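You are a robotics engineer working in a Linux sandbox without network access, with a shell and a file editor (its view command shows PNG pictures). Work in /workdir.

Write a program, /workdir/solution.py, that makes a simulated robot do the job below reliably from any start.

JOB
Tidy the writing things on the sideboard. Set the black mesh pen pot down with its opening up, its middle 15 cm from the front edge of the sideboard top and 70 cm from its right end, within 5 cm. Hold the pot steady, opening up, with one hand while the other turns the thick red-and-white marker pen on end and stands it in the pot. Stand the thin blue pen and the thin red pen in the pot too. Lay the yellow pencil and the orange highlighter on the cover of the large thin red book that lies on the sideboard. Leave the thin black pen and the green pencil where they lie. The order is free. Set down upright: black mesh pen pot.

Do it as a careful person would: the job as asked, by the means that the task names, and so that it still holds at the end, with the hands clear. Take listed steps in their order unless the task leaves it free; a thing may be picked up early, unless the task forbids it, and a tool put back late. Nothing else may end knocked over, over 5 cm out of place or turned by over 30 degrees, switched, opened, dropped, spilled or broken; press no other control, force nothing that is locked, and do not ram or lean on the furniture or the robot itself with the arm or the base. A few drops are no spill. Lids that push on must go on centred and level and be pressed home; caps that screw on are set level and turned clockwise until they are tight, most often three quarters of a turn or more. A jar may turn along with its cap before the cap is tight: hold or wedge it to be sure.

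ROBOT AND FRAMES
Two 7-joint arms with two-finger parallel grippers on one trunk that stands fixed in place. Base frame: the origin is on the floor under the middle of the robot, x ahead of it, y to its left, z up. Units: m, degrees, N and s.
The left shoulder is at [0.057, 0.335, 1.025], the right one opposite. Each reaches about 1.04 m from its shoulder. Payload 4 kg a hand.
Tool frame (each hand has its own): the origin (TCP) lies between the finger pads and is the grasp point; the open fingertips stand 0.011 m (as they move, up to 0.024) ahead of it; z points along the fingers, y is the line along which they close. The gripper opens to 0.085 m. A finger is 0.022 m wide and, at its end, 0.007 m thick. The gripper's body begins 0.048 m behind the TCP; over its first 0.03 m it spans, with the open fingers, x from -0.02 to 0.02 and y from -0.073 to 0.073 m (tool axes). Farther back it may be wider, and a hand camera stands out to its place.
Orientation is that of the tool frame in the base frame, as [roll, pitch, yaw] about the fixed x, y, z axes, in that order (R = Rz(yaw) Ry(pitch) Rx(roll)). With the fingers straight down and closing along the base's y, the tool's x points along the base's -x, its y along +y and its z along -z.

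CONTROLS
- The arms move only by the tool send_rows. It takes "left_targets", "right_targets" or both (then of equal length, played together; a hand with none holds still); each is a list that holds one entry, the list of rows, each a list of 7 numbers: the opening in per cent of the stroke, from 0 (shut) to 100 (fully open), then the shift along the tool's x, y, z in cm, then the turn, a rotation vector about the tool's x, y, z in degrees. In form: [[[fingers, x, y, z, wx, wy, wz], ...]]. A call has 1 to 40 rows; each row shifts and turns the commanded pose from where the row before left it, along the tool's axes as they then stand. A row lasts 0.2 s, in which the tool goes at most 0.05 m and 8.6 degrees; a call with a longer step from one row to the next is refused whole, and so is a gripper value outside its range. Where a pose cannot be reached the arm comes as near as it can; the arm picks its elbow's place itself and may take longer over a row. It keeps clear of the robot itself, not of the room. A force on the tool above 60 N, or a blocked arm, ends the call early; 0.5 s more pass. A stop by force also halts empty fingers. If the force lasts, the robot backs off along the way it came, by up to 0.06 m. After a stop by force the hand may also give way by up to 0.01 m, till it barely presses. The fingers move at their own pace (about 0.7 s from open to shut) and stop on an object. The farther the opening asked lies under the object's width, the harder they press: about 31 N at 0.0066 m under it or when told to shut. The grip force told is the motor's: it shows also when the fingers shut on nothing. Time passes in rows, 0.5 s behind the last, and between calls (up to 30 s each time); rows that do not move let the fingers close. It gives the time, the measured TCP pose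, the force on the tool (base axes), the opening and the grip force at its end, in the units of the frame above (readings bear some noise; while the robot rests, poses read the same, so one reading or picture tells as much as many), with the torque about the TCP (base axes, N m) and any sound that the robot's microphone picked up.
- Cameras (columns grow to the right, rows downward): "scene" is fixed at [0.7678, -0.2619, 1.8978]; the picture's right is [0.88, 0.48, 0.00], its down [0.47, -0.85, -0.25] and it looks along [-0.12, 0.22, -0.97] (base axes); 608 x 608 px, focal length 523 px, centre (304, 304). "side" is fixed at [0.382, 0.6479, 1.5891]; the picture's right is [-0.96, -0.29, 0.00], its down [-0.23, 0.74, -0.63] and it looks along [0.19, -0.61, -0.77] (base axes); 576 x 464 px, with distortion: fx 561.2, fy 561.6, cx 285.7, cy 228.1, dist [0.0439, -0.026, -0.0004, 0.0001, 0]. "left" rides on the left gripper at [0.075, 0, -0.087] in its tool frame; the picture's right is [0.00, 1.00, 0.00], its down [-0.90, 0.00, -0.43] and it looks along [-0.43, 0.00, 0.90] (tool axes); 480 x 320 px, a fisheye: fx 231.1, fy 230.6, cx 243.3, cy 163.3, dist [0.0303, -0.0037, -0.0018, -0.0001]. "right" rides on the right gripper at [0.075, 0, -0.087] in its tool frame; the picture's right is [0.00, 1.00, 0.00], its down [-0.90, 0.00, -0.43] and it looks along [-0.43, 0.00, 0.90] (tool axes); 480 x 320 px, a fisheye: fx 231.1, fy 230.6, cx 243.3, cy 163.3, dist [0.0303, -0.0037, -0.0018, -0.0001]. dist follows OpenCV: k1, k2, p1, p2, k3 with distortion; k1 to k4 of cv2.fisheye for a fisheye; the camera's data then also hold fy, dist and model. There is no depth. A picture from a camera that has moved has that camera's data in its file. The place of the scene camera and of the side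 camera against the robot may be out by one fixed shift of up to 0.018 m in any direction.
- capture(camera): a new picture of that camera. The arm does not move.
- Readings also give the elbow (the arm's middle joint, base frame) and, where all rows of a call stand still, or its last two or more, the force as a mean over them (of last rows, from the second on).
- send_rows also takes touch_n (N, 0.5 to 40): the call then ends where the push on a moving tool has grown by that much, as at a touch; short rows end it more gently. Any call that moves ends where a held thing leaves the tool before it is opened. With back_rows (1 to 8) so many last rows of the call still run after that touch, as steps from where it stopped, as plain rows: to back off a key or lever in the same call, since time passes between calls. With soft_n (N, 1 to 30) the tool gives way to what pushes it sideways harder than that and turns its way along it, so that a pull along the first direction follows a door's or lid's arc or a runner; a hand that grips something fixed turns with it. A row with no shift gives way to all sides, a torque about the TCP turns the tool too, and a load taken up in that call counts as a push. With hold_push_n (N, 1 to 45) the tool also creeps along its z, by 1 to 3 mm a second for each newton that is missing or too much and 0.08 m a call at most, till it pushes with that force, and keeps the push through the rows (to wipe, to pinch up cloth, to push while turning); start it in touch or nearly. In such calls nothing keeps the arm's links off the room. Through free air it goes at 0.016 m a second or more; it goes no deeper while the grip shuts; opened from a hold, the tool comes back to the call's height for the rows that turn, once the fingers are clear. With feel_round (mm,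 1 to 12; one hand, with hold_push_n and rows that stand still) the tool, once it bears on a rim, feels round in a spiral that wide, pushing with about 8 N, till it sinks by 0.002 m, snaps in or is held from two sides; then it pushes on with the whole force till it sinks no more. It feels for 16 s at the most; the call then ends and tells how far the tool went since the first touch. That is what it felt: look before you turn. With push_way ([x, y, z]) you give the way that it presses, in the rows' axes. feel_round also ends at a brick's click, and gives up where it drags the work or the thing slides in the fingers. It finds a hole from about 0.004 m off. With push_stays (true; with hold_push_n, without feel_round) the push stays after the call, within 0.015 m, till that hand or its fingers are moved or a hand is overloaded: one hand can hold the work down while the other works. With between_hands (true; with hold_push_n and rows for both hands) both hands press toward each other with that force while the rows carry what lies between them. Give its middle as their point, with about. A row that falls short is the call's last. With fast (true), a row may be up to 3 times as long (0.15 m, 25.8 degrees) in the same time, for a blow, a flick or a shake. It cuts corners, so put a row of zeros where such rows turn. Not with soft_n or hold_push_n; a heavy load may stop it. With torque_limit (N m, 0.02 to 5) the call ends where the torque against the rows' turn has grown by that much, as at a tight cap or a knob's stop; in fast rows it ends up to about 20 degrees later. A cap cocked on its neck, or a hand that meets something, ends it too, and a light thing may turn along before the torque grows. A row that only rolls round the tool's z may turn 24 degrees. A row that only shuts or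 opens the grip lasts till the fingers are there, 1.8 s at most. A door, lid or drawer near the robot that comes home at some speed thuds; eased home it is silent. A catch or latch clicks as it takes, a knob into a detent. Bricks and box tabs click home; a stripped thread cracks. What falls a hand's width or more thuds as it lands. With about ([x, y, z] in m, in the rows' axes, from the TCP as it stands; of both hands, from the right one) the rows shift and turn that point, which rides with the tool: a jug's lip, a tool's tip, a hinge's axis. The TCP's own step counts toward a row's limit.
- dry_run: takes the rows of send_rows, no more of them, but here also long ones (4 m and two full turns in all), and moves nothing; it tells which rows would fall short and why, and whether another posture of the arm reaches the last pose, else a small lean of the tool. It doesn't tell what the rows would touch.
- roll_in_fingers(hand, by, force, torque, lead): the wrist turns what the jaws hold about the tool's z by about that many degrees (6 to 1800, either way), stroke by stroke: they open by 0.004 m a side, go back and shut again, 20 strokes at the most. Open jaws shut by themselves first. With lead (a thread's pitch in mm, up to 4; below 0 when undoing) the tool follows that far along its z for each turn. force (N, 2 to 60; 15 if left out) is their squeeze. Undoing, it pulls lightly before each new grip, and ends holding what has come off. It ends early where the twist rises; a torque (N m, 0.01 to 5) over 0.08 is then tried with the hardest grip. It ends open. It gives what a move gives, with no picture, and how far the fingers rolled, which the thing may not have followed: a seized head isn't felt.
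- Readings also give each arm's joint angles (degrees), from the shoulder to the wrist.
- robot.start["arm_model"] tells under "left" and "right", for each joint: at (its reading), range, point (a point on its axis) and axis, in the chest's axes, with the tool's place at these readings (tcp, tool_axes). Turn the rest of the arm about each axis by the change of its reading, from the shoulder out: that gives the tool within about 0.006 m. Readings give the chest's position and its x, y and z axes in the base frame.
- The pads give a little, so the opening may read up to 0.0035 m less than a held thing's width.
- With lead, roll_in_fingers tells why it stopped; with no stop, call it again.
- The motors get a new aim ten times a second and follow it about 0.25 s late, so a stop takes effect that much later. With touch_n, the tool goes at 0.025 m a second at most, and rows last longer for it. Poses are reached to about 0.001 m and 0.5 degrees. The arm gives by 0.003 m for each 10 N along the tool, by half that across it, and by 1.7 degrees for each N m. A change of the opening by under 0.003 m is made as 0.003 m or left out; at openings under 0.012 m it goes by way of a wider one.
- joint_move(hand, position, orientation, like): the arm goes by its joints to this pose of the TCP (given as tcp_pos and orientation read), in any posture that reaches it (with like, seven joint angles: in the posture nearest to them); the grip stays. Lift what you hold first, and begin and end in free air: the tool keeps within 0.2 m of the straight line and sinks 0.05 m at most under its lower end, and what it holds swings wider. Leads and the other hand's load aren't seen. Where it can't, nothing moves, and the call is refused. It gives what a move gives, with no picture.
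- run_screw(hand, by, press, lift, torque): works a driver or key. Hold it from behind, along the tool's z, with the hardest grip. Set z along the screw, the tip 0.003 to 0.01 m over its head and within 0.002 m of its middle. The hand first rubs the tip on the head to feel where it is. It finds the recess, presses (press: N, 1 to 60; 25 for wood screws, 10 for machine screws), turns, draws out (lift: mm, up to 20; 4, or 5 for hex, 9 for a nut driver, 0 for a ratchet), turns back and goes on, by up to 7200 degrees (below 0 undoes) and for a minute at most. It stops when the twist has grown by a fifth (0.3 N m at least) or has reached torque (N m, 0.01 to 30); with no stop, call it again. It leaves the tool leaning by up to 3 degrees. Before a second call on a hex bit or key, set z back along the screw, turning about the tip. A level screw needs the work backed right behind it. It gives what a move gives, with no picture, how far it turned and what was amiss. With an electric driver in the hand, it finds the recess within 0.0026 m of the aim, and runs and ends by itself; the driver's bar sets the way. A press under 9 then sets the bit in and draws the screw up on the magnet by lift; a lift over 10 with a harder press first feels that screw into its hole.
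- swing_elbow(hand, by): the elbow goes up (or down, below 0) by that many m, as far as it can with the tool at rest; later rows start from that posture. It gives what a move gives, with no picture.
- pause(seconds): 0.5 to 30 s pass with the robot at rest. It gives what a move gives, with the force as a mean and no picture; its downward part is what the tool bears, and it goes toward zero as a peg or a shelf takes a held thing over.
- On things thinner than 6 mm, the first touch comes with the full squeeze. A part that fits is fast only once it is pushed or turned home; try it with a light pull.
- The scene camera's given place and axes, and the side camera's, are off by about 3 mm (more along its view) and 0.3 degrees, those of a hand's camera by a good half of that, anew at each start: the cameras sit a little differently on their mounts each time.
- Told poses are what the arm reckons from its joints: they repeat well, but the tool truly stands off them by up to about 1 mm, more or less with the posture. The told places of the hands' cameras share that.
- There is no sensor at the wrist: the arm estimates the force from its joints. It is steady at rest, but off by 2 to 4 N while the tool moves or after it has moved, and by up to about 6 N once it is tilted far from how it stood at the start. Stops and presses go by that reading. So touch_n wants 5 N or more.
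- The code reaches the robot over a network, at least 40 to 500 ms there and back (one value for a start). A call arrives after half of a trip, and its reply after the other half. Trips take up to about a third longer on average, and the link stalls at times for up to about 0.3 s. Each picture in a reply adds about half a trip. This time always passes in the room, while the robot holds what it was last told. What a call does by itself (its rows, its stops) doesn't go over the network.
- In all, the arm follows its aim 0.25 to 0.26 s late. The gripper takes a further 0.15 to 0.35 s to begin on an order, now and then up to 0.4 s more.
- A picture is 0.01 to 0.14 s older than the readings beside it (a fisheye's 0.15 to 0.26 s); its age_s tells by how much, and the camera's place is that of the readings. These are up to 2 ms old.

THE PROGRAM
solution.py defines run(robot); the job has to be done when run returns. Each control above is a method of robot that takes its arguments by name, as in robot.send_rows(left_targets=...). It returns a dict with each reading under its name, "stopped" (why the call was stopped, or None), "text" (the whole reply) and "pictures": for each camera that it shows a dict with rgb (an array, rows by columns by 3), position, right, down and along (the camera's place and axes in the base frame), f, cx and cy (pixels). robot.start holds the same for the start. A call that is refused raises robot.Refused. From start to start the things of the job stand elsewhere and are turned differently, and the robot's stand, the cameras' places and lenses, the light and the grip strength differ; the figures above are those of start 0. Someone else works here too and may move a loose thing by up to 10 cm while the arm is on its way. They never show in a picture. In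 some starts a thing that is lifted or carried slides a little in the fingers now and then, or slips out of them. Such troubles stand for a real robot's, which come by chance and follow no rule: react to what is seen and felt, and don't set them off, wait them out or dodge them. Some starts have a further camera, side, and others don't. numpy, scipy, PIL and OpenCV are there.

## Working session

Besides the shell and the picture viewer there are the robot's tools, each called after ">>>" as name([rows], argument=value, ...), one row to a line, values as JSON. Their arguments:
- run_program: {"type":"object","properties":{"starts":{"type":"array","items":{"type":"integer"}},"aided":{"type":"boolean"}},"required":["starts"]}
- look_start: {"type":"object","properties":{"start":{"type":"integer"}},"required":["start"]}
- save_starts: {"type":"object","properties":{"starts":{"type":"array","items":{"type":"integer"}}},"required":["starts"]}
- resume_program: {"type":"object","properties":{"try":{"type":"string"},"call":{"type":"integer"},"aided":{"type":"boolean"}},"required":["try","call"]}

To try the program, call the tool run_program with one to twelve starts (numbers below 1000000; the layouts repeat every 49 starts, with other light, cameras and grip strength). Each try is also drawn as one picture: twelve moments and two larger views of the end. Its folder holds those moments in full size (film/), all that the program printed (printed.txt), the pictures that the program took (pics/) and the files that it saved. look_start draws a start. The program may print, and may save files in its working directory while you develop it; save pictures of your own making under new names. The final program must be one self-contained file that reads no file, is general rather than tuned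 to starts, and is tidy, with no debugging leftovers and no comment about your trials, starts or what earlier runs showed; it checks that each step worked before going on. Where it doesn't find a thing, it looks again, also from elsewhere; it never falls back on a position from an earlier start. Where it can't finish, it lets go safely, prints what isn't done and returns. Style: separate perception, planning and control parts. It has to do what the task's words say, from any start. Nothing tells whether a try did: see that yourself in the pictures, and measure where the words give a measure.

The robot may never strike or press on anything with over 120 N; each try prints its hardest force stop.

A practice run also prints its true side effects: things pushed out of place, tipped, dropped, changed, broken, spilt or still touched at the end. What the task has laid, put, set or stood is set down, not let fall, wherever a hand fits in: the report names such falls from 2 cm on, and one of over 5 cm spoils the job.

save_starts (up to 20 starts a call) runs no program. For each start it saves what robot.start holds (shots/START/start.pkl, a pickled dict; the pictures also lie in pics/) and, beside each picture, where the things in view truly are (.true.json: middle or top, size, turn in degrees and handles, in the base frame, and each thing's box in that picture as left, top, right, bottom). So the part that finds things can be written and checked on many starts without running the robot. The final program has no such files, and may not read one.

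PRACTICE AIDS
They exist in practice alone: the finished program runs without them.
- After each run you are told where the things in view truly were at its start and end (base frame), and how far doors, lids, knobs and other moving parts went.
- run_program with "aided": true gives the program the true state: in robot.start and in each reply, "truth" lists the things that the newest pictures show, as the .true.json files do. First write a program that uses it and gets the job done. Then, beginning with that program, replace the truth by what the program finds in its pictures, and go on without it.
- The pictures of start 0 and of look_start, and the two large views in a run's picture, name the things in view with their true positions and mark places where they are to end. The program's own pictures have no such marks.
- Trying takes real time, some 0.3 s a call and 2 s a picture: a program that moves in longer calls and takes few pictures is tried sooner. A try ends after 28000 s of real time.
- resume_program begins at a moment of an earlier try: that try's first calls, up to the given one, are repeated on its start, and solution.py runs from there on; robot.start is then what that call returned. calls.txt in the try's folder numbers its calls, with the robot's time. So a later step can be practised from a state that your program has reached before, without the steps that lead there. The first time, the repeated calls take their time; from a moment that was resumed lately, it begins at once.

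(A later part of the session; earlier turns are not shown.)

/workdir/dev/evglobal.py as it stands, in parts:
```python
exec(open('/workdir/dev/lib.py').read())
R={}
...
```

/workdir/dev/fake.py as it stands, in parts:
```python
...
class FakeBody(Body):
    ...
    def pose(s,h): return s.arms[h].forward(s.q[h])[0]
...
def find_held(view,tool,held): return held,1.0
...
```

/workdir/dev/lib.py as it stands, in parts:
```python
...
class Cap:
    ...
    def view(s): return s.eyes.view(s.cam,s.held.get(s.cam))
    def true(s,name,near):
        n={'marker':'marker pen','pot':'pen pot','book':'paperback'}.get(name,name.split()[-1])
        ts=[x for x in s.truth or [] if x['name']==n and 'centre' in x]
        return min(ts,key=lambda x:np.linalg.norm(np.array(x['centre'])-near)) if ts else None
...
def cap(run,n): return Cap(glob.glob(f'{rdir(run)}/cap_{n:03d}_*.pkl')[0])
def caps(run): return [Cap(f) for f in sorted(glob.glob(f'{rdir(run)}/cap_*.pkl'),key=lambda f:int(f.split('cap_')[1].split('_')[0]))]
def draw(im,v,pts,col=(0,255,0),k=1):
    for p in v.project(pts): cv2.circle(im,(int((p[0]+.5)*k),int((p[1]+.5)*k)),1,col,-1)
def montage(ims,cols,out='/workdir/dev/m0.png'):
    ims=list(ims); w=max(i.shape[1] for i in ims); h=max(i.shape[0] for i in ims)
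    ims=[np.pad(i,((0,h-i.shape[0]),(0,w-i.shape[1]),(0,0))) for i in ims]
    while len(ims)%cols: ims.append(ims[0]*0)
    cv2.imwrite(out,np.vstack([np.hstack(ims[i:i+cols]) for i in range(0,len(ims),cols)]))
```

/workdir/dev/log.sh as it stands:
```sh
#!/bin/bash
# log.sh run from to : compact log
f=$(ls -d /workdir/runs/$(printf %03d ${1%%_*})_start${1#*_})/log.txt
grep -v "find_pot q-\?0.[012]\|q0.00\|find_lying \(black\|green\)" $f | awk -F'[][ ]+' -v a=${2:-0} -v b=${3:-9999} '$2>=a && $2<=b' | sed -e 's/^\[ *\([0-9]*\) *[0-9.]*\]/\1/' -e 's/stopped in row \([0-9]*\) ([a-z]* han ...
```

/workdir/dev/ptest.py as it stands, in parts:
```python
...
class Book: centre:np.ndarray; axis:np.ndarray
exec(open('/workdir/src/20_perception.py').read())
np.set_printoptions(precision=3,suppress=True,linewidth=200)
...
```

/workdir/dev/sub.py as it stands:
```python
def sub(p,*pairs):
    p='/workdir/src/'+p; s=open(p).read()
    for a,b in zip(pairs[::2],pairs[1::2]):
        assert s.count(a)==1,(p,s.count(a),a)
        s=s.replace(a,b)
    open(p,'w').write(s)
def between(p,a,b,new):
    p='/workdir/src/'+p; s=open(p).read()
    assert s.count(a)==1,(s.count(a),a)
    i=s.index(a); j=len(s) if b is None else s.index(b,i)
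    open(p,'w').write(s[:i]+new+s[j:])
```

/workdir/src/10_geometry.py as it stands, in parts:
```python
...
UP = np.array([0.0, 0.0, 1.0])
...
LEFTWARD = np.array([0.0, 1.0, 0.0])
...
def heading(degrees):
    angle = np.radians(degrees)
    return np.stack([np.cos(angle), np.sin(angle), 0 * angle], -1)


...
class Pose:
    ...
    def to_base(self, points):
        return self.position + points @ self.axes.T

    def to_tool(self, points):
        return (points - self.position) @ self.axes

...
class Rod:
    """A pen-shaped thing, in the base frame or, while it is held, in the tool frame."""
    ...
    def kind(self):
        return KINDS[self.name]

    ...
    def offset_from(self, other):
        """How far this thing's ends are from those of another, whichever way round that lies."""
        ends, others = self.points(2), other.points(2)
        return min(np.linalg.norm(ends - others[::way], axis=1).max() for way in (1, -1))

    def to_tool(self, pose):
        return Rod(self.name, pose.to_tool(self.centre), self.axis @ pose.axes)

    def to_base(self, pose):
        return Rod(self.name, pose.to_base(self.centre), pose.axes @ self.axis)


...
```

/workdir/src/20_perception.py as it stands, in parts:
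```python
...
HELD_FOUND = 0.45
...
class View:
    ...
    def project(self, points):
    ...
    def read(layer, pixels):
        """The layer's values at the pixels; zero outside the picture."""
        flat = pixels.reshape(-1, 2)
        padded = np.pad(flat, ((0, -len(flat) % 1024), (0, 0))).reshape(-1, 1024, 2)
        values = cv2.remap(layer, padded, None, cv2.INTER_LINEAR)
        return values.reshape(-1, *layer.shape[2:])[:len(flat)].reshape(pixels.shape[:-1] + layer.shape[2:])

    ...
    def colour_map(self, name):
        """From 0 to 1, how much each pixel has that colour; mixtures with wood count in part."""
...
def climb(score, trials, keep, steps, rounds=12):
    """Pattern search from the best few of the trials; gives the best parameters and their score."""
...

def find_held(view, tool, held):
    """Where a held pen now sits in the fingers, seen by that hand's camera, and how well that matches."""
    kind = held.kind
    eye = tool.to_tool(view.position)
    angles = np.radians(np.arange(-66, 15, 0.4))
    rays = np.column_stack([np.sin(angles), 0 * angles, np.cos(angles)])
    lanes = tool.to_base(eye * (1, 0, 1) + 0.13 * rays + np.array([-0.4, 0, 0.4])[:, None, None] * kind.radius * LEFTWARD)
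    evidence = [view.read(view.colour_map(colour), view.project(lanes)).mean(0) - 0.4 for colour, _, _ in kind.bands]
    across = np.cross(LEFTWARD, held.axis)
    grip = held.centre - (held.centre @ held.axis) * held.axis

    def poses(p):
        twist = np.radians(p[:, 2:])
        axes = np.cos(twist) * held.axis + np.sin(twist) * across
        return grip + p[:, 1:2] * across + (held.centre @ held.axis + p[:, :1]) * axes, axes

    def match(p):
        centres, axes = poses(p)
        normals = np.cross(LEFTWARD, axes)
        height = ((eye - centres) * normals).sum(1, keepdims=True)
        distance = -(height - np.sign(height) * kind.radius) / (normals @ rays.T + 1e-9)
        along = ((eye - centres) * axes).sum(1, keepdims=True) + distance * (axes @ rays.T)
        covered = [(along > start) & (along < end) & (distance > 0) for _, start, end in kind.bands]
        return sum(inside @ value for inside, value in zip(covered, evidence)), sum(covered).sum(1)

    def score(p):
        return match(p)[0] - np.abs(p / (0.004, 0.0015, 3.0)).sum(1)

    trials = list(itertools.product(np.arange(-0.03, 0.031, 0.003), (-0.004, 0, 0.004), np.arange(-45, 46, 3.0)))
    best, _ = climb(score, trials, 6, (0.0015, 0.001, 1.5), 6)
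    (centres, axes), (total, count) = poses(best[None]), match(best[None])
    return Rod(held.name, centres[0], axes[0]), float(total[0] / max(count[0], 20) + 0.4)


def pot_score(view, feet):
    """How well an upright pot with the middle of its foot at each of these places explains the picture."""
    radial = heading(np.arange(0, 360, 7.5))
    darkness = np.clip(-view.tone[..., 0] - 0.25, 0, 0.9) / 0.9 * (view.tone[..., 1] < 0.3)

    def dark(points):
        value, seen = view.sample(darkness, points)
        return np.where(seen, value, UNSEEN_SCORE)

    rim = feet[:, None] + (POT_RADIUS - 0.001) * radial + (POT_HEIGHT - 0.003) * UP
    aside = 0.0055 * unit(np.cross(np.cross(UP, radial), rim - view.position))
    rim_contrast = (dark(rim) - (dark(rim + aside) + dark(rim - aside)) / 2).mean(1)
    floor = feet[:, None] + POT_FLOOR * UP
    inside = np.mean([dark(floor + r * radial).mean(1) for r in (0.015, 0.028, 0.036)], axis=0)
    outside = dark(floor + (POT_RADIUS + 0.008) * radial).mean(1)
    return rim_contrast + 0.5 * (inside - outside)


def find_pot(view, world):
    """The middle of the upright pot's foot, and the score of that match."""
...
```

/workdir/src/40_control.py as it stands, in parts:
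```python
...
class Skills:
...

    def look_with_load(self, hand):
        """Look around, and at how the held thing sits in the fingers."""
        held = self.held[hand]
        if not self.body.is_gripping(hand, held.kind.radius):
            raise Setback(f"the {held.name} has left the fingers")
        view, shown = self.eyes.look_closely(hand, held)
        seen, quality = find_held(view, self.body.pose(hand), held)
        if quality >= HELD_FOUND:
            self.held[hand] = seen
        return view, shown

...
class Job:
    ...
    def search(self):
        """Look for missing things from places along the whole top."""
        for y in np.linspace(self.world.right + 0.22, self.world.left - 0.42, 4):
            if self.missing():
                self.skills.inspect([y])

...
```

View /workdir/runs/010_start1/film.png

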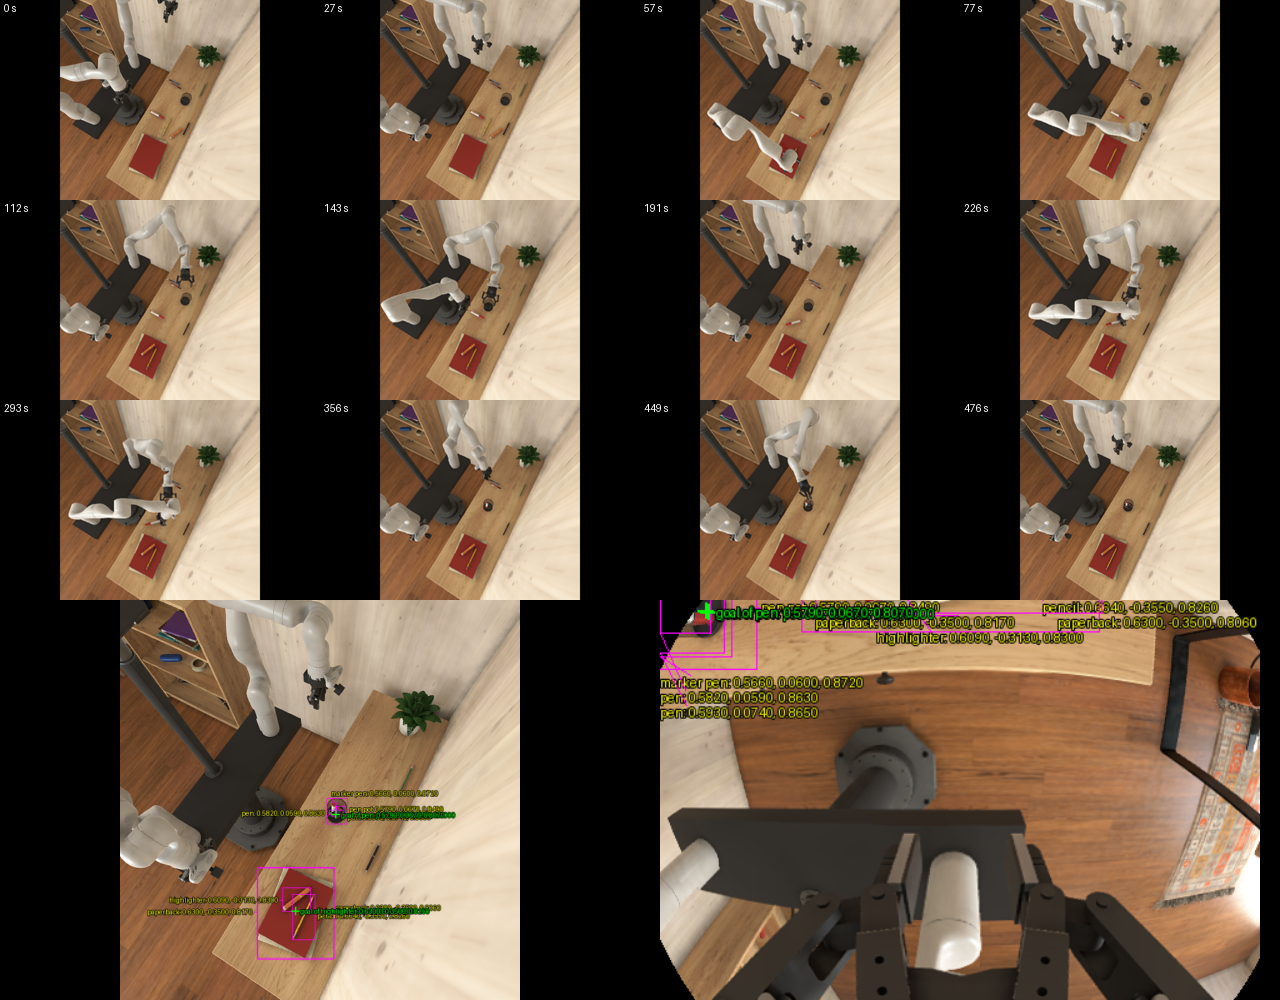

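```bash
cd /workdir && dev/log.sh 10_11 80 86 | grep -v " L "; dev/log.sh 10_11 106 113 | grep -v " L "; dev/log.sh 10_11 147 155 | grep -v " L "; echo; dev/log.sh 10_1 46 52; dev/log.sh 10_1 86 88;dev/log.sh 10_1 175 182 | grep -v " L "; grep -h "force on the tool changed" runs/010_start11/log.txt | head -2 | cut -c100-
```

```text
80 l 3 [0.65 0.216 0.919] w 0.0851 F [-1.4, -2.8, 0.3] q [ 24 50 42 128 -139 82 149] 
81 l 11 9 [0.727 0.171 0.871] w 0.0851 F [1.5, -2.7, 0.0] q [ 27 59 38 113 -148 73 144] 
82 l 1 [0.727 0.171 0.872] w 0.0796 F [1.4, -2.6, 0.4] q [ 27 59 38 113 -148 73 144] 
83 l 15 [0.628 0.024 0.885] w 0.0781 F [0.5, -0.6, -1.4] q [ 32 56 36 112 -126 82 147] 
84 l 8 5 [0.628 0.024 0.885] w 0.0781 F [0.4, -0.6, -0.9] q [ 32 56 36 112 -126 82 147] TOUCH3
84 feel short 13.6
85 capture left
85 find_pot q0.58 [0.628 0.027 0.8 ] err[1 1 0] Tyaw162 Ttilt0
86 > pick right marker 
106 capture right
106 find_held q0.58 moved 2 marker [0.639 0.039 0.989] b73 d83 err[ 0 -1 11] Tyaw75 Ttilt85 prior err[ 0 0 11] Tyaw75 Ttilt85
108 r 5 [0.622 0.03 1.034] w 0.0199 F [-2.0, 0.8, -1.5] q [-28 78 -86 84 11 30 71] 
108 > insert right 
109 r 10 9 [0.62 0.019 0.937] w 0.0199 F [-1.8, 0.8, -2.3] q [-29 88 -82 87 15 27 78] 
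110 r 13 5 [0.62 0.018 0.928] w 0.0199 F [-0.8, 1.3, -2.2] q [-29 89 -82 87 15 27 78] TOUCH6
110 feel short 9.9
111 capture right
111 find_held q0.70 moved 0 marker [0.621 0.029 0.883] b84 d84 err[ 0 -1 11] Tyaw86 Ttilt86 prior err[ 0 -1 11] Tyaw86 Ttilt86
112 r 1 [0.621 0.019 0.928] w 0.0315 F [-0.5, 1.7, -1.8] q [-29 89 -82 87 15 27 78] 
113 r 13 [ 0.615 -0.03 1.034] w 0.0315 F [-0.3, 0.4, -3.3] q [-23 54 -71 75 14 52 55] 
147 capture left
147 find_held q0.71 moved 0 blue pen [0.644 0.027 0.992] b-56 d90 err[-4 0 13] Tyaw-160 Ttilt94 prior err[-4 0 14] Tyaw-160 Ttilt94
149 l 3 [0.624 0.022 1.036] w 0.0087 F [1.9, -2.4, 1.1] q [ 95 60 77 103 28 11 -93] 
149 > insert left 
150 l 10 9 [0.624 0.022 0.939] w 0.0087 F [0.7, -2.6, 0.4] q [ 94 73 74 106 21 5 -99] 
151 l 14 5 [0.623 0.022 0.931] w 0.0087 F [0.6, -1.0, 0.9] q [ 94 74 74 106 20 4 -100] TOUCH5
151 feel short 11.3
152 capture left
152 find_held q0.77 moved 1 blue pen [0.644 0.026 0.888] b166 d89 err[-4 0 13] Tyaw-166 Ttilt94 prior err[-4 0 13] Tyaw-166 Ttilt94
153 l 1 [0.624 0.022 0.931] w 0.0236 F [0.9, -1.0, 0.4] q [ 94 74 74 106 20 4 -100] 
154 l 13 [0.565 0.009 1.035] w 0.0236 F [1.0, -2.6, -0.3] q [ 68 28 27 89 32 46 -77] 
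155 capture left
155 find_pot q0.56 [0.63 0.028 0.8 ] err[2 1 0] Tyaw162 Ttilt0
155 find_standing q0.66 blue pen [0.621 0.018 0.865] b-165 d56 err[-3 -1 1] Tyaw-172 Ttilt119
155 find_standing q0.79 marker [0.637 0.041 0.869] b32 d69 err[-2 2 0] Tyaw31 Ttilt73

46 r 4 [ 0.736 -0.109 0.864] w 0.0156 F [1.9, 0.4, -1.5] q [ 9 63 -22 38 14 74 45] 
46 > lay right 
48 r 23 [ 0.601 -0.315 0.866] w 0.0156 F [-0.3, 0.9, -0.8] q [-19 42 -27 85 12 53 58] 
49 capture right
49 find_book [ 0.628 -0.353 0.822] b94 err[-2 -3 5] Tyaw-64 Ttilt90
49 L marker q0.29 seen0.7 [ 0.65 -0.22 0.829] b-150 d17 err[ 120 -180 20] Tyaw0 Ttilt0
49 L yellow pencil q0.80 seen0.8 [ 0.662 -0.348 0.826] b94 d0 err[-2 7 0] Tyaw93 Ttilt0
49 find_held q0.74 moved 8 highlighter [ 0.603 -0.312 0.851] b66 d7 err[ 0 -1 2] Tyaw66 Ttilt0 prior err[-1 -2 1] Tyaw66 Ttilt0
51 r 4 [ 0.609 -0.315 0.865] w 0.0156 F [-0.3, 0.6, -1.1] q [-12 44 -23 80 16 58 54] 
52 r 11 5 [ 0.609 -0.315 0.854] w 0.0156 F [0.1, 0.1, 0.0] q [-12 44 -22 81 16 57 54] TOUCH6
52 feel short 8.0
86 r 24 [0.567 0.036 1.045] w 0.0168 F [1.6, -1.4, -1.2] q [ 4 32 -40 79 10 48 20] 
87 capture right
87 find_pot q0.34 [0.581 0.069 0.8 ] err[ 0 -1 0] Tyaw136 Ttilt0
87 find_held q0.87 moved 9 marker [0.558 0.021 1. ] b-120 d-48 err[3 3 5] Tyaw-119 Ttilt48 prior err[ 0 -3 -2] Tyaw-119 Ttilt48
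88 capture scene
88 find_pot q0.32 [0.579 0.068 0.8 ] err[-2 -2 0] Tyaw136 Ttilt0
88 < SETBACK stand the pot is not where it was
88 < SETBACK stand_marker the pot is not where it was
88 > put_down right 
88 > lay right 
175 capture right
175 find_held q0.74 moved 0 marker [0.579 0.076 0.989] b-118 d-84 err[ 1 0 10] Tyaw-121 Ttilt84 prior err[ 1 0 10] Tyaw-121 Ttilt84
177 r 3 [0.573 0.065 1.037] w 0.0168 F [2.4, -2.5, -0.4] q [-19 46 -65 109 0 -10 45] 
177 > insert right 
178 r 10 9 [0.568 0.056 0.938] w 0.0168 F [2.1, -2.7, 1.7] q [-16 58 -60 116 8 -24 49] 
179 r 13 5 [0.567 0.056 0.929] w 0.0168 F [3.3, -2.6, 2.7] q [-16 59 -59 116 8 -25 49] TOUCH6
179 feel short 8.8
180 capture right
180 find_held q0.74 moved 1 marker [0.573 0.066 0.881] b-118 d-84 err[1 0 9] Tyaw-120 Ttilt84 prior err[ 1 0 10] Tyaw-120 Ttilt84
181 r 1 [0.567 0.056 0.929] w 0.0304 F [3.0, -2.4, 1.7] q [-16 60 -59 116 8 -25 49] 
182 r 13 [0.543 0.014 1.037] w 0.0304 F [3.0, -0.7, -0.4] q [ -3 26 -42 93 2 34 28] 
-21] stopped in row 7 (right hand): the force on the tool changed by as much as was asked; the commanded pose now l
-39] stopped in row 10 (right hand): the force on the tool changed by as much as was asked; the commanded pose now 
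```

```bash
cd /workdir && export OMP_NUM_THREADS=1 && cat > dev/evheld.py <<'P'
exec(open('/workdir/dev/lib.py').read())
def true_rod(c,name,near):
    t=c.true(name,near.centre)
    return t
IM=[]
for rid in sys.argv[1:]:
  for c in caps(rid):
    if c.cam not in c.held or 'look_with_load' not in c.stack: continue
    h=c.held[c.cam]; tool=c.body.pose(c.cam); v=c.view()
    r,q=find_held(v,tool,h); t=c.true(h.name,h.to_base(tool).centre)
    if t is None: continue
    T=tool.to_tool(np.array(t['centre']))
    def e(r):
        d=r.axis*-np.sign(r.axis[0]); x=1000*(r.centre-T); return f"al{x@d:4.0f} ac{x@np.cross(LEFTWARD,d):4.0f}"
    n=c.f.split('cap_')[1][:3]
    print(rid,n,h.name[:6].ljust(6),'capdir' if h.axis[0]<0 else '      ','prior',e(h),'| found',e(r),f'q{q:.2f} dang{np.degrees(np.arcsin(np.cross(h.axis,r.axis)[1])):4.0f}  Ttilt{t["tilt"]} est{np.degrees(np.arcsin(r.to_base(tool).axis[2])):.0f}')
    if abs((r.centre-T)@r.axis)>0.006:
        im=v.rgb[...,::-1].copy(); im=cv2.resize(im,None,fx=2,fy=2)
        for rod,col,s in ((r,(0,255,0),1),(Rod(r.name,T,r.axis),(255,255,0),-1)):
            for _,a,b in r.kind.bands: draw(im,v,tool.to_base(rod.centre+np.array([[a],[b]])*rod.axis+s*0.008*LEFTWARD+r.kind.radius*np.cross(LEFTWARD,rod.axis*-np.sign(rod.axis[0]))*-1),col,2)
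        im=im[100:,380:600]; cv2.putText(im,f'{rid}:{n}',(2,14),0,0.5,(0,255,255),1); IM.append(im)
if IM: montage(IM[:14],7)
P
python dev/evheld.py 10_1 10_4 10_11 10_24
```

```text
10_1 025 yellow        prior al   7 ac  -1 | found al   7 ac  -1 q0.78 dang   0  Ttilt1 est-0
10_1 049 highli        prior al   2 ac  -1 | found al   1 ac  -2 q0.74 dang   7  Ttilt0 est7
10_1 087 marker capdir prior al   3 ac  -0 | found al  -6 ac  -0 q0.87 dang   0  Ttilt48 est-48
10_1 091 marker capdir prior al  -6 ac  -1 | found al  -4 ac  -1 q0.60 dang   0  Ttilt1 est0
10_1 128 marker capdir prior al  -2 ac   0 | found al -11 ac   0 q0.83 dang   0  Ttilt48 est-48
10_1 132 marker capdir prior al -10 ac  -0 | found al -10 ac  -0 q0.61 dang   0  Ttilt0 est0
10_1 170 marker capdir prior al  -1 ac  -1 | found al -10 ac  -0 q0.83 dang   0  Ttilt48 est-48
10_1 175 marker capdir prior al -10 ac  -1 | found al -10 ac  -1 q0.74 dang   0  Ttilt84 est-84
10_1 180 marker capdir prior al -10 ac  -0 | found al  -9 ac  -0 q0.74 dang  -0  Ttilt84 est-84
10_1 206 blue p        prior al  -3 ac  -1 | found al  -2 ac  -2 q0.83 dang  -0  Ttilt48 est47
10_1 211 blue p        prior al  -3 ac  -1 | found al  -3 ac  -1 q0.75 dang   0  Ttilt79 est78
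10_1 216 blue p        prior al  -2 ac  -0 | found al  -0 ac  -0 q0.66 dang   0  Ttilt77 est78
10_1 238 red pe        prior al  -2 ac  -1 | found al  -2 ac  -1 q0.73 dang  -0  Ttilt60 est59
10_1 241 red pe        prior al  -2 ac  -1 | found al  -2 ac  -1 q0.78 dang   0  Ttilt54 est54
10_1 244 red pe        prior al  -2 ac  -0 | found al  -1 ac  -0 q0.79 dang   0  Ttilt61 est59
10_1 247 red pe        prior al  -2 ac  -1 | found al  -2 ac  -1 q0.75 dang   0  Ttilt60 est60
10_1 252 red pe        prior al  -2 ac  -1 | found al  -3 ac  -1 q0.81 dang   0  Ttilt84 est84
10_1 257 red pe        prior al  -2 ac  -1 | found al  -2 ac  -1 q0.66 dang   0  Ttilt84 est84
10_4 031 yellow capdir prior al  -7 ac   0 | found al  -7 ac   0 q0.72 dang   0  Ttilt1 est-1
10_4 065 marker capdir prior al  -2 ac  -0 | found al  -3 ac  -0 q0.83 dang   0  Ttilt54 est-54
10_4 070 marker capdir prior al  -5 ac  -1 | found al  -4 ac  -1 q0.67 dang   0  Ttilt84 est-84
10_4 075 marker capdir prior al  -4 ac   0 | found al  -4 ac   0 q0.79 dang   0  Ttilt84 est-84
10_4 102 highli        prior al   2 ac  -1 | found al  -0 ac  -1 q0.62 dang   0  Ttilt1 est0
10_4 127 highli        prior al  -1 ac  -2 | found al  -3 ac  -2 q0.72 dang   0  Ttilt0 est0
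10_4 151 blue p        prior al  -3 ac  -1 | found al  -3 ac  -1 q0.89 dang  -1  Ttilt54 est53
10_4 156 blue p        prior al  -3 ac  -1 | found al  -3 ac  -1 q0.84 dang   0  Ttilt90 est90
10_4 161 blue p        prior al  -3 ac  -1 | found al  -3 ac  -1 q0.78 dang   0  Ttilt91 est89
10_4 182 red pe capdir prior al  -4 ac  -0 | found al  -5 ac  -0 q0.60 dang   0  Ttilt48 est-48
10_4 185 red pe capdir prior al  -4 ac  -0 | found al  -4 ac  -1 q0.66 dang  -0  Ttilt60 est-59
10_4 190 red pe capdir prior al  -4 ac  -1 | found al  -4 ac  -1 q0.62 dang   0  Ttilt91 est-90
10_4 195 red pe capdir prior al  -4 ac  -1 | found al  -5 ac  -2 q0.52 dang  -2  Ttilt91 est-89
10_11 025 yellow capdir prior al  -9 ac  -2 | found al  -8 ac  -2 q0.79 dang   0  Ttilt3 est-0
10_11 066 highli capdir prior al  -1 ac  -0 | found al  -1 ac  -0 q0.70 dang   0  Ttilt130 est0
10_11 100 marker        prior al  -3 ac  -1 | found al -12 ac  -2 q0.61 dang  -1  Ttilt54 est53
10_11 106 marker        prior al -11 ac  -1 | found al -11 ac  -2 q0.58 dang  -1  Ttilt85 est83
10_11 111 marker        prior al -11 ac  -2 | found al -11 ac  -2 q0.70 dang   0  Ttilt86 est84
10_11 139 blue p        prior al  -4 ac  -4 | found al  -6 ac  -4 q0.77 dang   0  Ttilt65 est60
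10_11 142 blue p        prior al  -6 ac  -4 | found al -13 ac  -4 q0.77 dang   0  Ttilt65 est60
10_11 147 blue p        prior al -14 ac  -4 | found al -13 ac  -4 q0.71 dang   0  Ttilt94 est90
10_11 152 blue p        prior al -13 ac  -4 | found al -13 ac  -3 q0.77 dang   1  Ttilt94 est89
10_11 174 red pe capdir prior al  -7 ac  -0 | found al  -7 ac  -3 q0.57 dang  -3  Ttilt47 est-45
10_11 177 red pe capdir prior al  -7 ac  -3 | found al  -7 ac  -0 q0.29 dang   3  Ttilt51 est-51
10_11 182 red pe capdir prior al  -7 ac  -3 | found al  -7 ac  -3 q0.43 dang   0  Ttilt81 est-78
10_11 187 red pe capdir prior al  -7 ac  -2 | found al  -7 ac   5 q0.35 dang   7  Ttilt80 est-85
10_24 025 yellow capdir prior al  -5 ac  -1 | found al  -5 ac  -1 q0.67 dang   0  Ttilt3 est-0
10_24 050 highli        prior al  28 ac   2 | found al   4 ac   2 q0.77 dang   0  Ttilt0 est0
10_24 084 marker capdir prior al  -1 ac  -1 | found al  -7 ac  -1 q0.83 dang   0  Ttilt49 est-48
10_24 089 marker capdir prior al  -7 ac  -2 | found al  -8 ac  -2 q0.72 dang   0  Ttilt85 est-84
10_24 094 marker capdir prior al  -8 ac  -1 | found al  -9 ac  -1 q0.73 dang   0  Ttilt85 est-84
10_24 120 blue p        prior al  -0 ac   0 | found al  -0 ac  -0 q0.87 dang  -0  Ttilt47 est48
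10_24 125 blue p        prior al  -1 ac  -1 | found al   0 ac  -1 q0.82 dang   0  Ttilt78 est78
10_24 130 blue p        prior al   1 ac  -1 | found al   0 ac  -1 q0.72 dang  -0  Ttilt78 est78
10_24 151 red pe capdir prior al  -3 ac  -1 | found al  -3 ac  -2 q0.65 dang  -1  Ttilt60 est-59
10_24 156 red pe capdir prior al  -4 ac  -2 | found al  -4 ac  -2 q0.62 dang   0  Ttilt91 est-90
10_24 161 red pe capdir prior al  -5 ac  -1 | found al  -4 ac  -3 q0.46 dang  -2  Ttilt90 est-88
```

View /workdir/dev/m0.png

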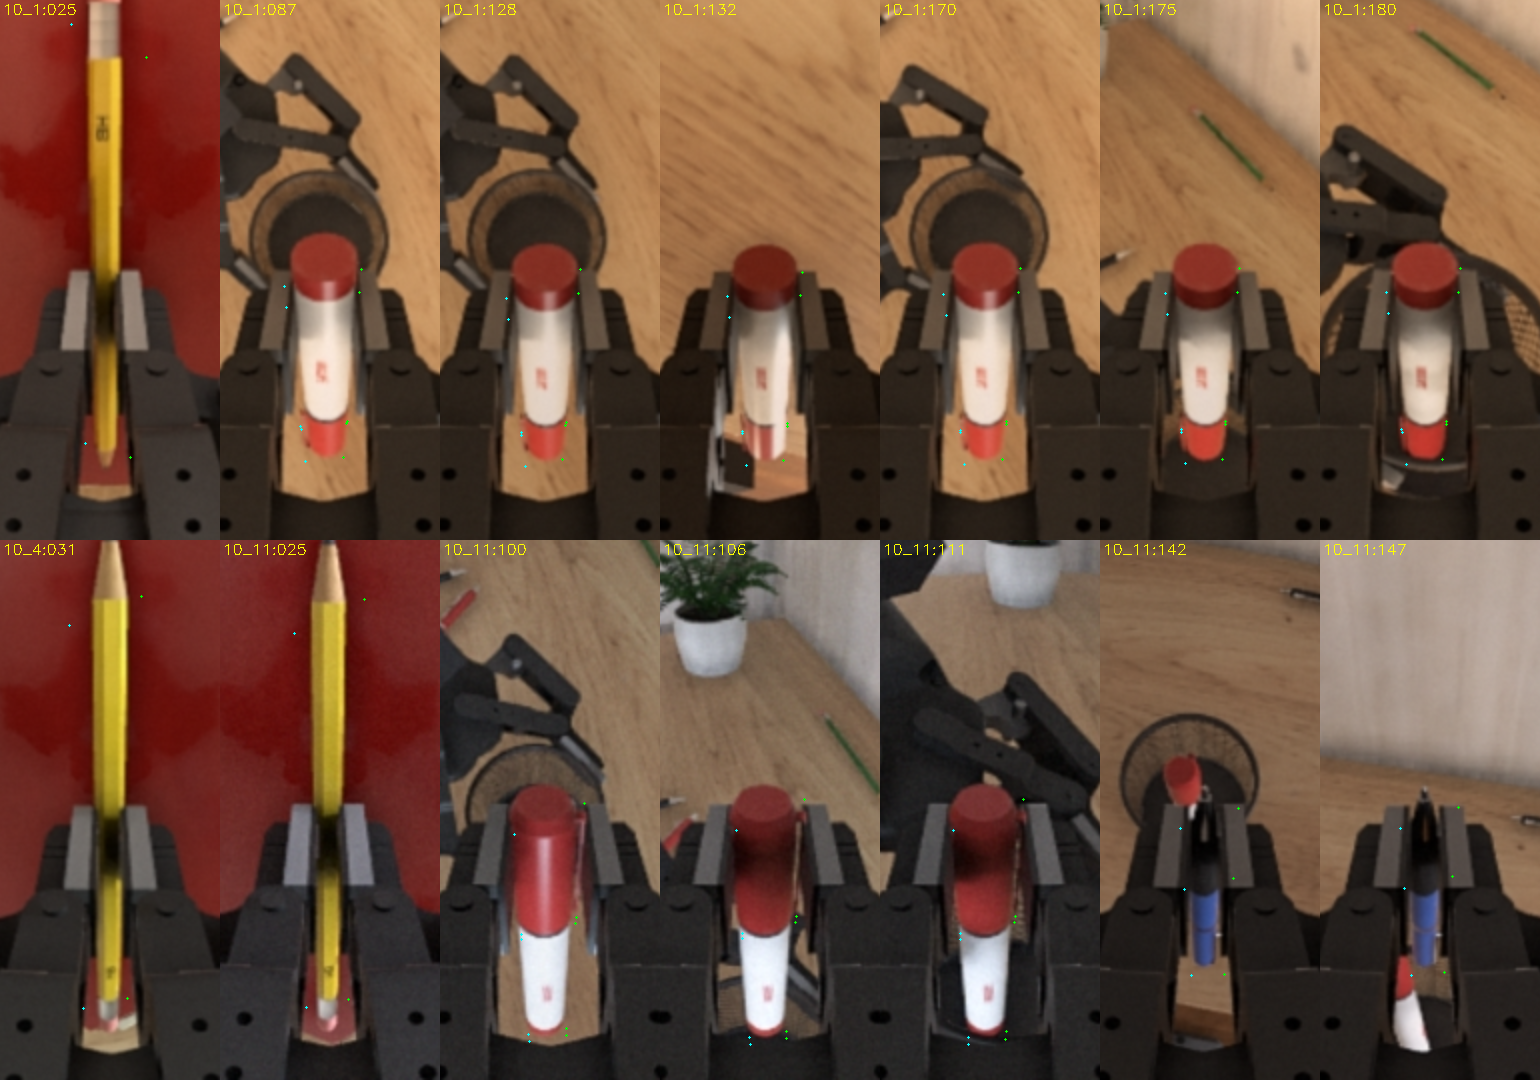

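```bash
cd /workdir && export OMP_NUM_THREADS=1 && python - <<'P'
exec(open('dev/sub.py').read())
between('20_perception.py','def find_held(','def pot_score(','''def find_held(view, tool, held):
    """Where a held pen now sits in the fingers, seen by that hand's camera, and how well that matches."""
    kind = held.kind
    eye = tool.to_tool(view.position)
    angles = np.radians(np.arange(-66, 15, 0.4))
    rays = np.column_stack([np.sin(angles), 0 * angles, np.cos(angles)])
    aside = np.array([-0.4, 0, 0.4])[:, None, None] * kind.radius * LEFTWARD
    lanes = view.project(tool.to_base(eye * (1, 0, 1) + 0.13 * rays + aside))
    evidence = [(view.read(view.colour_map(colour), lanes).mean(0) - 0.4) * (0.3 if colour == "dark" else 1.0)
                for colour, _, _ in kind.bands]
    across = np.cross(LEFTWARD, held.axis)
    grip = held.centre - (held.centre @ held.axis) * held.axis

    def poses(p):
        twist = np.radians(p[:, 2:])
        axes = np.cos(twist) * held.axis + np.sin(twist) * across
        return grip + p[:, 1:2] * across + (held.centre @ held.axis + p[:, :1]) * axes, axes

    def match(p):
        """The evidence along the rays that meet the pen, on its side or on an end, and their number."""
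        centres, axes = poses(p)
        normals = np.cross(LEFTWARD, axes)
        height = ((eye - centres) * normals).sum(1, keepdims=True)
        depths = [(side * np.sign(height) * kind.radius - height) / (normals @ rays.T + 1e-9) for side in (1, -1)]
        near, far = (((eye - centres) * axes).sum(1, keepdims=True) + depth * (axes @ rays.T) for depth in depths)
        half = kind.length / 2
        hit = (depths[0] > 0) & (np.minimum(near, far) < half) & (np.maximum(near, far) > -half)
        along = np.clip(near, 0.002 - half, half - 0.002)
        covered = [hit & (along > start) & (along < end) for _, start, end in kind.bands]
        return sum(inside @ value for inside, value in zip(covered, evidence)), sum(covered).sum(1)

    def score(p):
        return match(p)[0] - np.abs(p / (0.004, 0.0015, 3.0)).sum(1)

    trials = list(itertools.product(np.arange(-0.03, 0.031, 0.003), (-0.004, 0, 0.004), np.arange(-45, 46, 3.0)))
    best, _ = climb(score, trials, 6, (0.0015, 0.001, 1.5), 6)
    (centres, axes), (total, count) = poses(best[None]), match(best[None])
    return Rod(held.name, centres[0], axes[0]), float(total[0] / max(count[0], 20) + 0.4)


''')
s=open('dev/evheld.py').read()
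s=s.replace("""    if c.cam not in c.held or 'look_with_load' not in c.stack: continue
    h=c.held[c.cam];""","""    if not c.held: chain=None
    if c.cam not in c.held or 'look_with_load' not in c.stack: continue
    h=chain or c.held[c.cam];""").replace("    if t is None: continue\n","    chain=r if q>=HELD_FOUND else h\n    if t is None: continue\n")
s=s.replace("    print(rid,n,","    if abs((r.centre-T)@r.axis)>0.0045 and 'pencil' not in h.name or r.offset_from(h)>0.004: print(rid,n,")
open('dev/evheld.py','w').write(s)
P
python dev/evheld.py 8_0 10_1 10_4 10_11 10_24
```

```text
10_1 049 highli        prior al   2 ac  -1 | found al   1 ac  -2 q0.73 dang   8  Ttilt0 est8
10_1 087 marker capdir prior al   3 ac  -0 | found al   2 ac   3 q0.88 dang   1  Ttilt48 est-49
10_1 170 marker capdir prior al  -1 ac  -1 | found al  -3 ac   1 q0.86 dang   2  Ttilt48 est-50
10_4 182 red pe capdir prior al  -4 ac  -0 | found al  -5 ac  -0 q0.56 dang  -0  Ttilt48 est-48
10_11 139 blue p        prior al  -4 ac  -4 | found al  -4 ac  -1 q0.66 dang   3  Ttilt65 est63
10_11 174 red pe capdir prior al  -7 ac  -0 | found al  -7 ac  -0 q0.54 dang   0  Ttilt47 est-48
10_11 177 red pe capdir prior al  -8 ac  -0 | found al  -7 ac  -0 q0.30 dang   0  Ttilt51 est-51
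10_11 182 red pe capdir prior al  -8 ac  -0 | found al  -6 ac  -0 q0.39 dang   0  Ttilt81 est-81
10_11 187 red pe capdir prior al  -7 ac   1 | found al  -8 ac   3 q0.28 dang   2  Ttilt80 est-84
10_24 050 highli        prior al  28 ac   2 | found al   3 ac   2 q0.77 dang   0  Ttilt0 est0
10_24 084 marker capdir prior al  -1 ac  -1 | found al  -3 ac   1 q0.84 dang   2  Ttilt49 est-50
10_24 161 red pe capdir prior al  -5 ac  -1 | found al  -5 ac  -0 q0.39 dang   0  Ttilt90 est-89
```

```bash
cd /workdir && export OMP_NUM_THREADS=1 && cat > dev/tmp.py <<'P'
exec(open('/workdir/dev/lib.py').read())
IM=[]
for rid,n in (('10_1',49),('10_4',127),('10_11',66),('10_24',50),('10_11',187)):
    c=cap(rid,n); v=c.view(); h=c.held[c.cam]; tool=c.body.pose(c.cam); r,q=find_held(v,tool,h)
    im=cv2.resize(v.rgb[...,::-1].copy(),None,fx=2,fy=2)
    for rod,col,s in ((r,(0,255,0),1),(h,(255,255,0),-1)):
        for _,a,b in r.kind.bands: draw(im,v,tool.to_base(rod.centre+np.array([[a],[b]])*rod.axis+s*0.009*LEFTWARD+r.kind.radius*np.cross(LEFTWARD,rod.axis*-np.sign(rod.axis[0]))*-1),col,2)
    m=np.dstack([v.colour_map(b[0]) for b in r.kind.bands]+[0*v.clear]); m=cv2.resize((m*255).astype(np.uint8),None,fx=2,fy=2)
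    IM+= [im[:,410:570],m[:,410:570]]
montage(IM,10)
P
python dev/tmp.py
```

```text
(no output)
```

View /workdir/dev/m0.png

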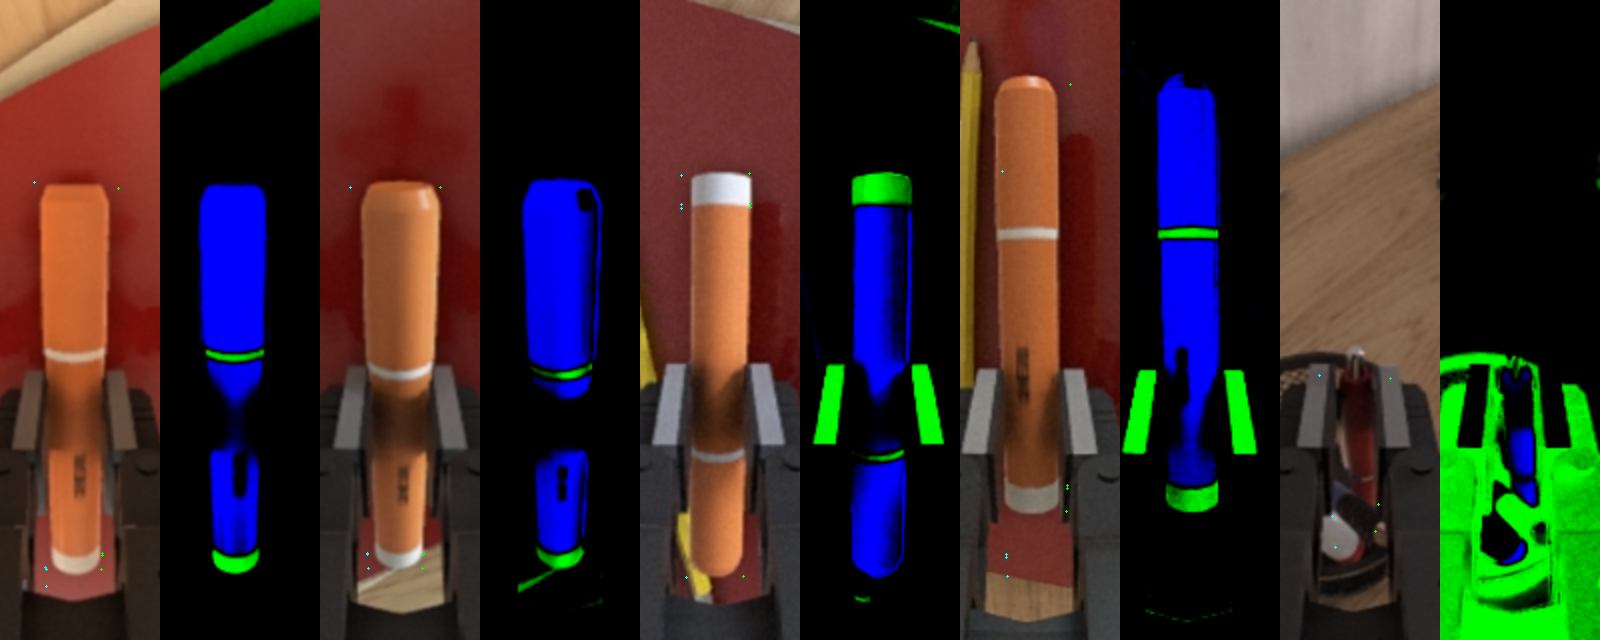

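```bash
cd /workdir && cat > dev/potstats.py <<'P'
import re,sys,glob
T=[];F=[];S={}
for r in sys.argv[1:]:
  for f in glob.glob(f'/workdir/runs/{int(r):03d}_*/log.txt'):
    for l in open(f):
        m=re.search(r'\[ *(\d+).*find_pot q(\S+) .*err\[(.*?)\]',l)
        if m:
            e=max(abs(int(x)) for x in m[3].split()[:2]); (T if e<9 else F).append((float(m[2]),e,f.split('/')[-2][-6:]+':'+m[1]))
print('true',len(T),[x[0] for x in sorted(T)[::max(1,len(T)//25)]]); print('false',len(F),sorted(F)[::-1][:10])
P
python dev/potstats.py 8 10; cut -c1-220 dev/f3.txt | grep "Setback\|Not done\|SHORT\|Trace\|Giving\|noroute"; wc -l dev/f3.txt;  grep -h find_standing runs/010*/log.txt | awk '{for(i=1;i<=NF;i++) if($i=="find_standing") print $(i+1),$(i+2)}' | sort | head -12 | tr '\n' ';'
```

```text
true 186 [0.0, 0.0, 0.02, 0.06, 0.13, 0.22, 0.24, 0.29, 0.33, 0.38, 0.42, 0.47, 0.49, 0.52, 0.53, 0.56, 0.6, 0.62, 0.64, 0.66, 0.67, 0.72, 0.74, 0.76, 0.81, 0.93, 0.99]
false 56 [(0.51, 10, 'start1:8'), (0.46, 15, 'start1:198'), (0.32, 207, 'start1:230'), (0.32, 9, 'start1:129'), (0.3, 14, 'start1:120'), (0.3, 9, 'start1:268'), (0.29, 173, 'start1:91'), (0.27, 173, 'start1:132'), (0.27, 15, 'start4:94'), (0.27, 12, 'start4:139')]
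19  24s sp4 j2 -10 wall31 rs2 yel:r0.0 m43 hig:r0.2 m52 pot:l-60 *mar mar:r0.0 *blu blu:l0.0 red:l0.0 noroute noroute flip
26  35s sp9 j2 -11 wall10 rs1 *yel yel:r0.0 m37 *hig [Setback: the right hand has no way to go on] *pot pot:l-60 mar:r0.0 blu:l0.0 red:l0.0 [Not done: lay the highlighter on the book]
29  27s sp9 j2 -6 wall20 rs2 *yel [Setback: the right hand has no way to go on] hig:l2.4 m38 pot:l-60 mar:r2.6 yel:r0.0 m26 blu:l0.3 *red red:l0.7
49 dev/f3.txt
q0.25 marker;q0.26 blue;q0.31 marker;q0.32 marker;q0.34 marker;q0.35 marker;q0.35 marker;q0.36 marker;q0.36 marker;q0.37 blue;q0.37 blue;q0.39 blue;
```

```bash
cd /workdir && export OMP_NUM_THREADS=1 && cat > dev/tmp.py <<'P'
exec(open('/workdir/dev/lib.py').read())
IM=[]
for rid,n in (('10_1',87),('10_1',88),('10_1',198),('10_1',230),('10_1',91),('10_1',120)):
    cs=[c for c in caps(rid) if int(c.f.split('cap_')[1][:3])<=n]; c=cs[-1]; v=c.view(); f,q=find_pot(v,c.world)
    im=v.rgb[...,::-1].copy(); im[v.clear<1]=im[v.clear<1]//2+(60,0,0)
    for z in (0.004,0.096): draw(im,v,f+0.04*heading(np.arange(0,360,30.))+z*UP)
    if c.cam=='scene': u,w=v.project(f).astype(int); im=cv2.resize(im[w-80:w+80,u-120:u+120],None,fx=2,fy=2)
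    cv2.putText(im,f'{rid}:{n} {q:.2f} {c.stack[-5:-2]}',(5,18),0,0.45,(0,255,0),1); IM.append(im)
montage(IM,3)
P
python dev/tmp.py
```

```text
(no output)
```

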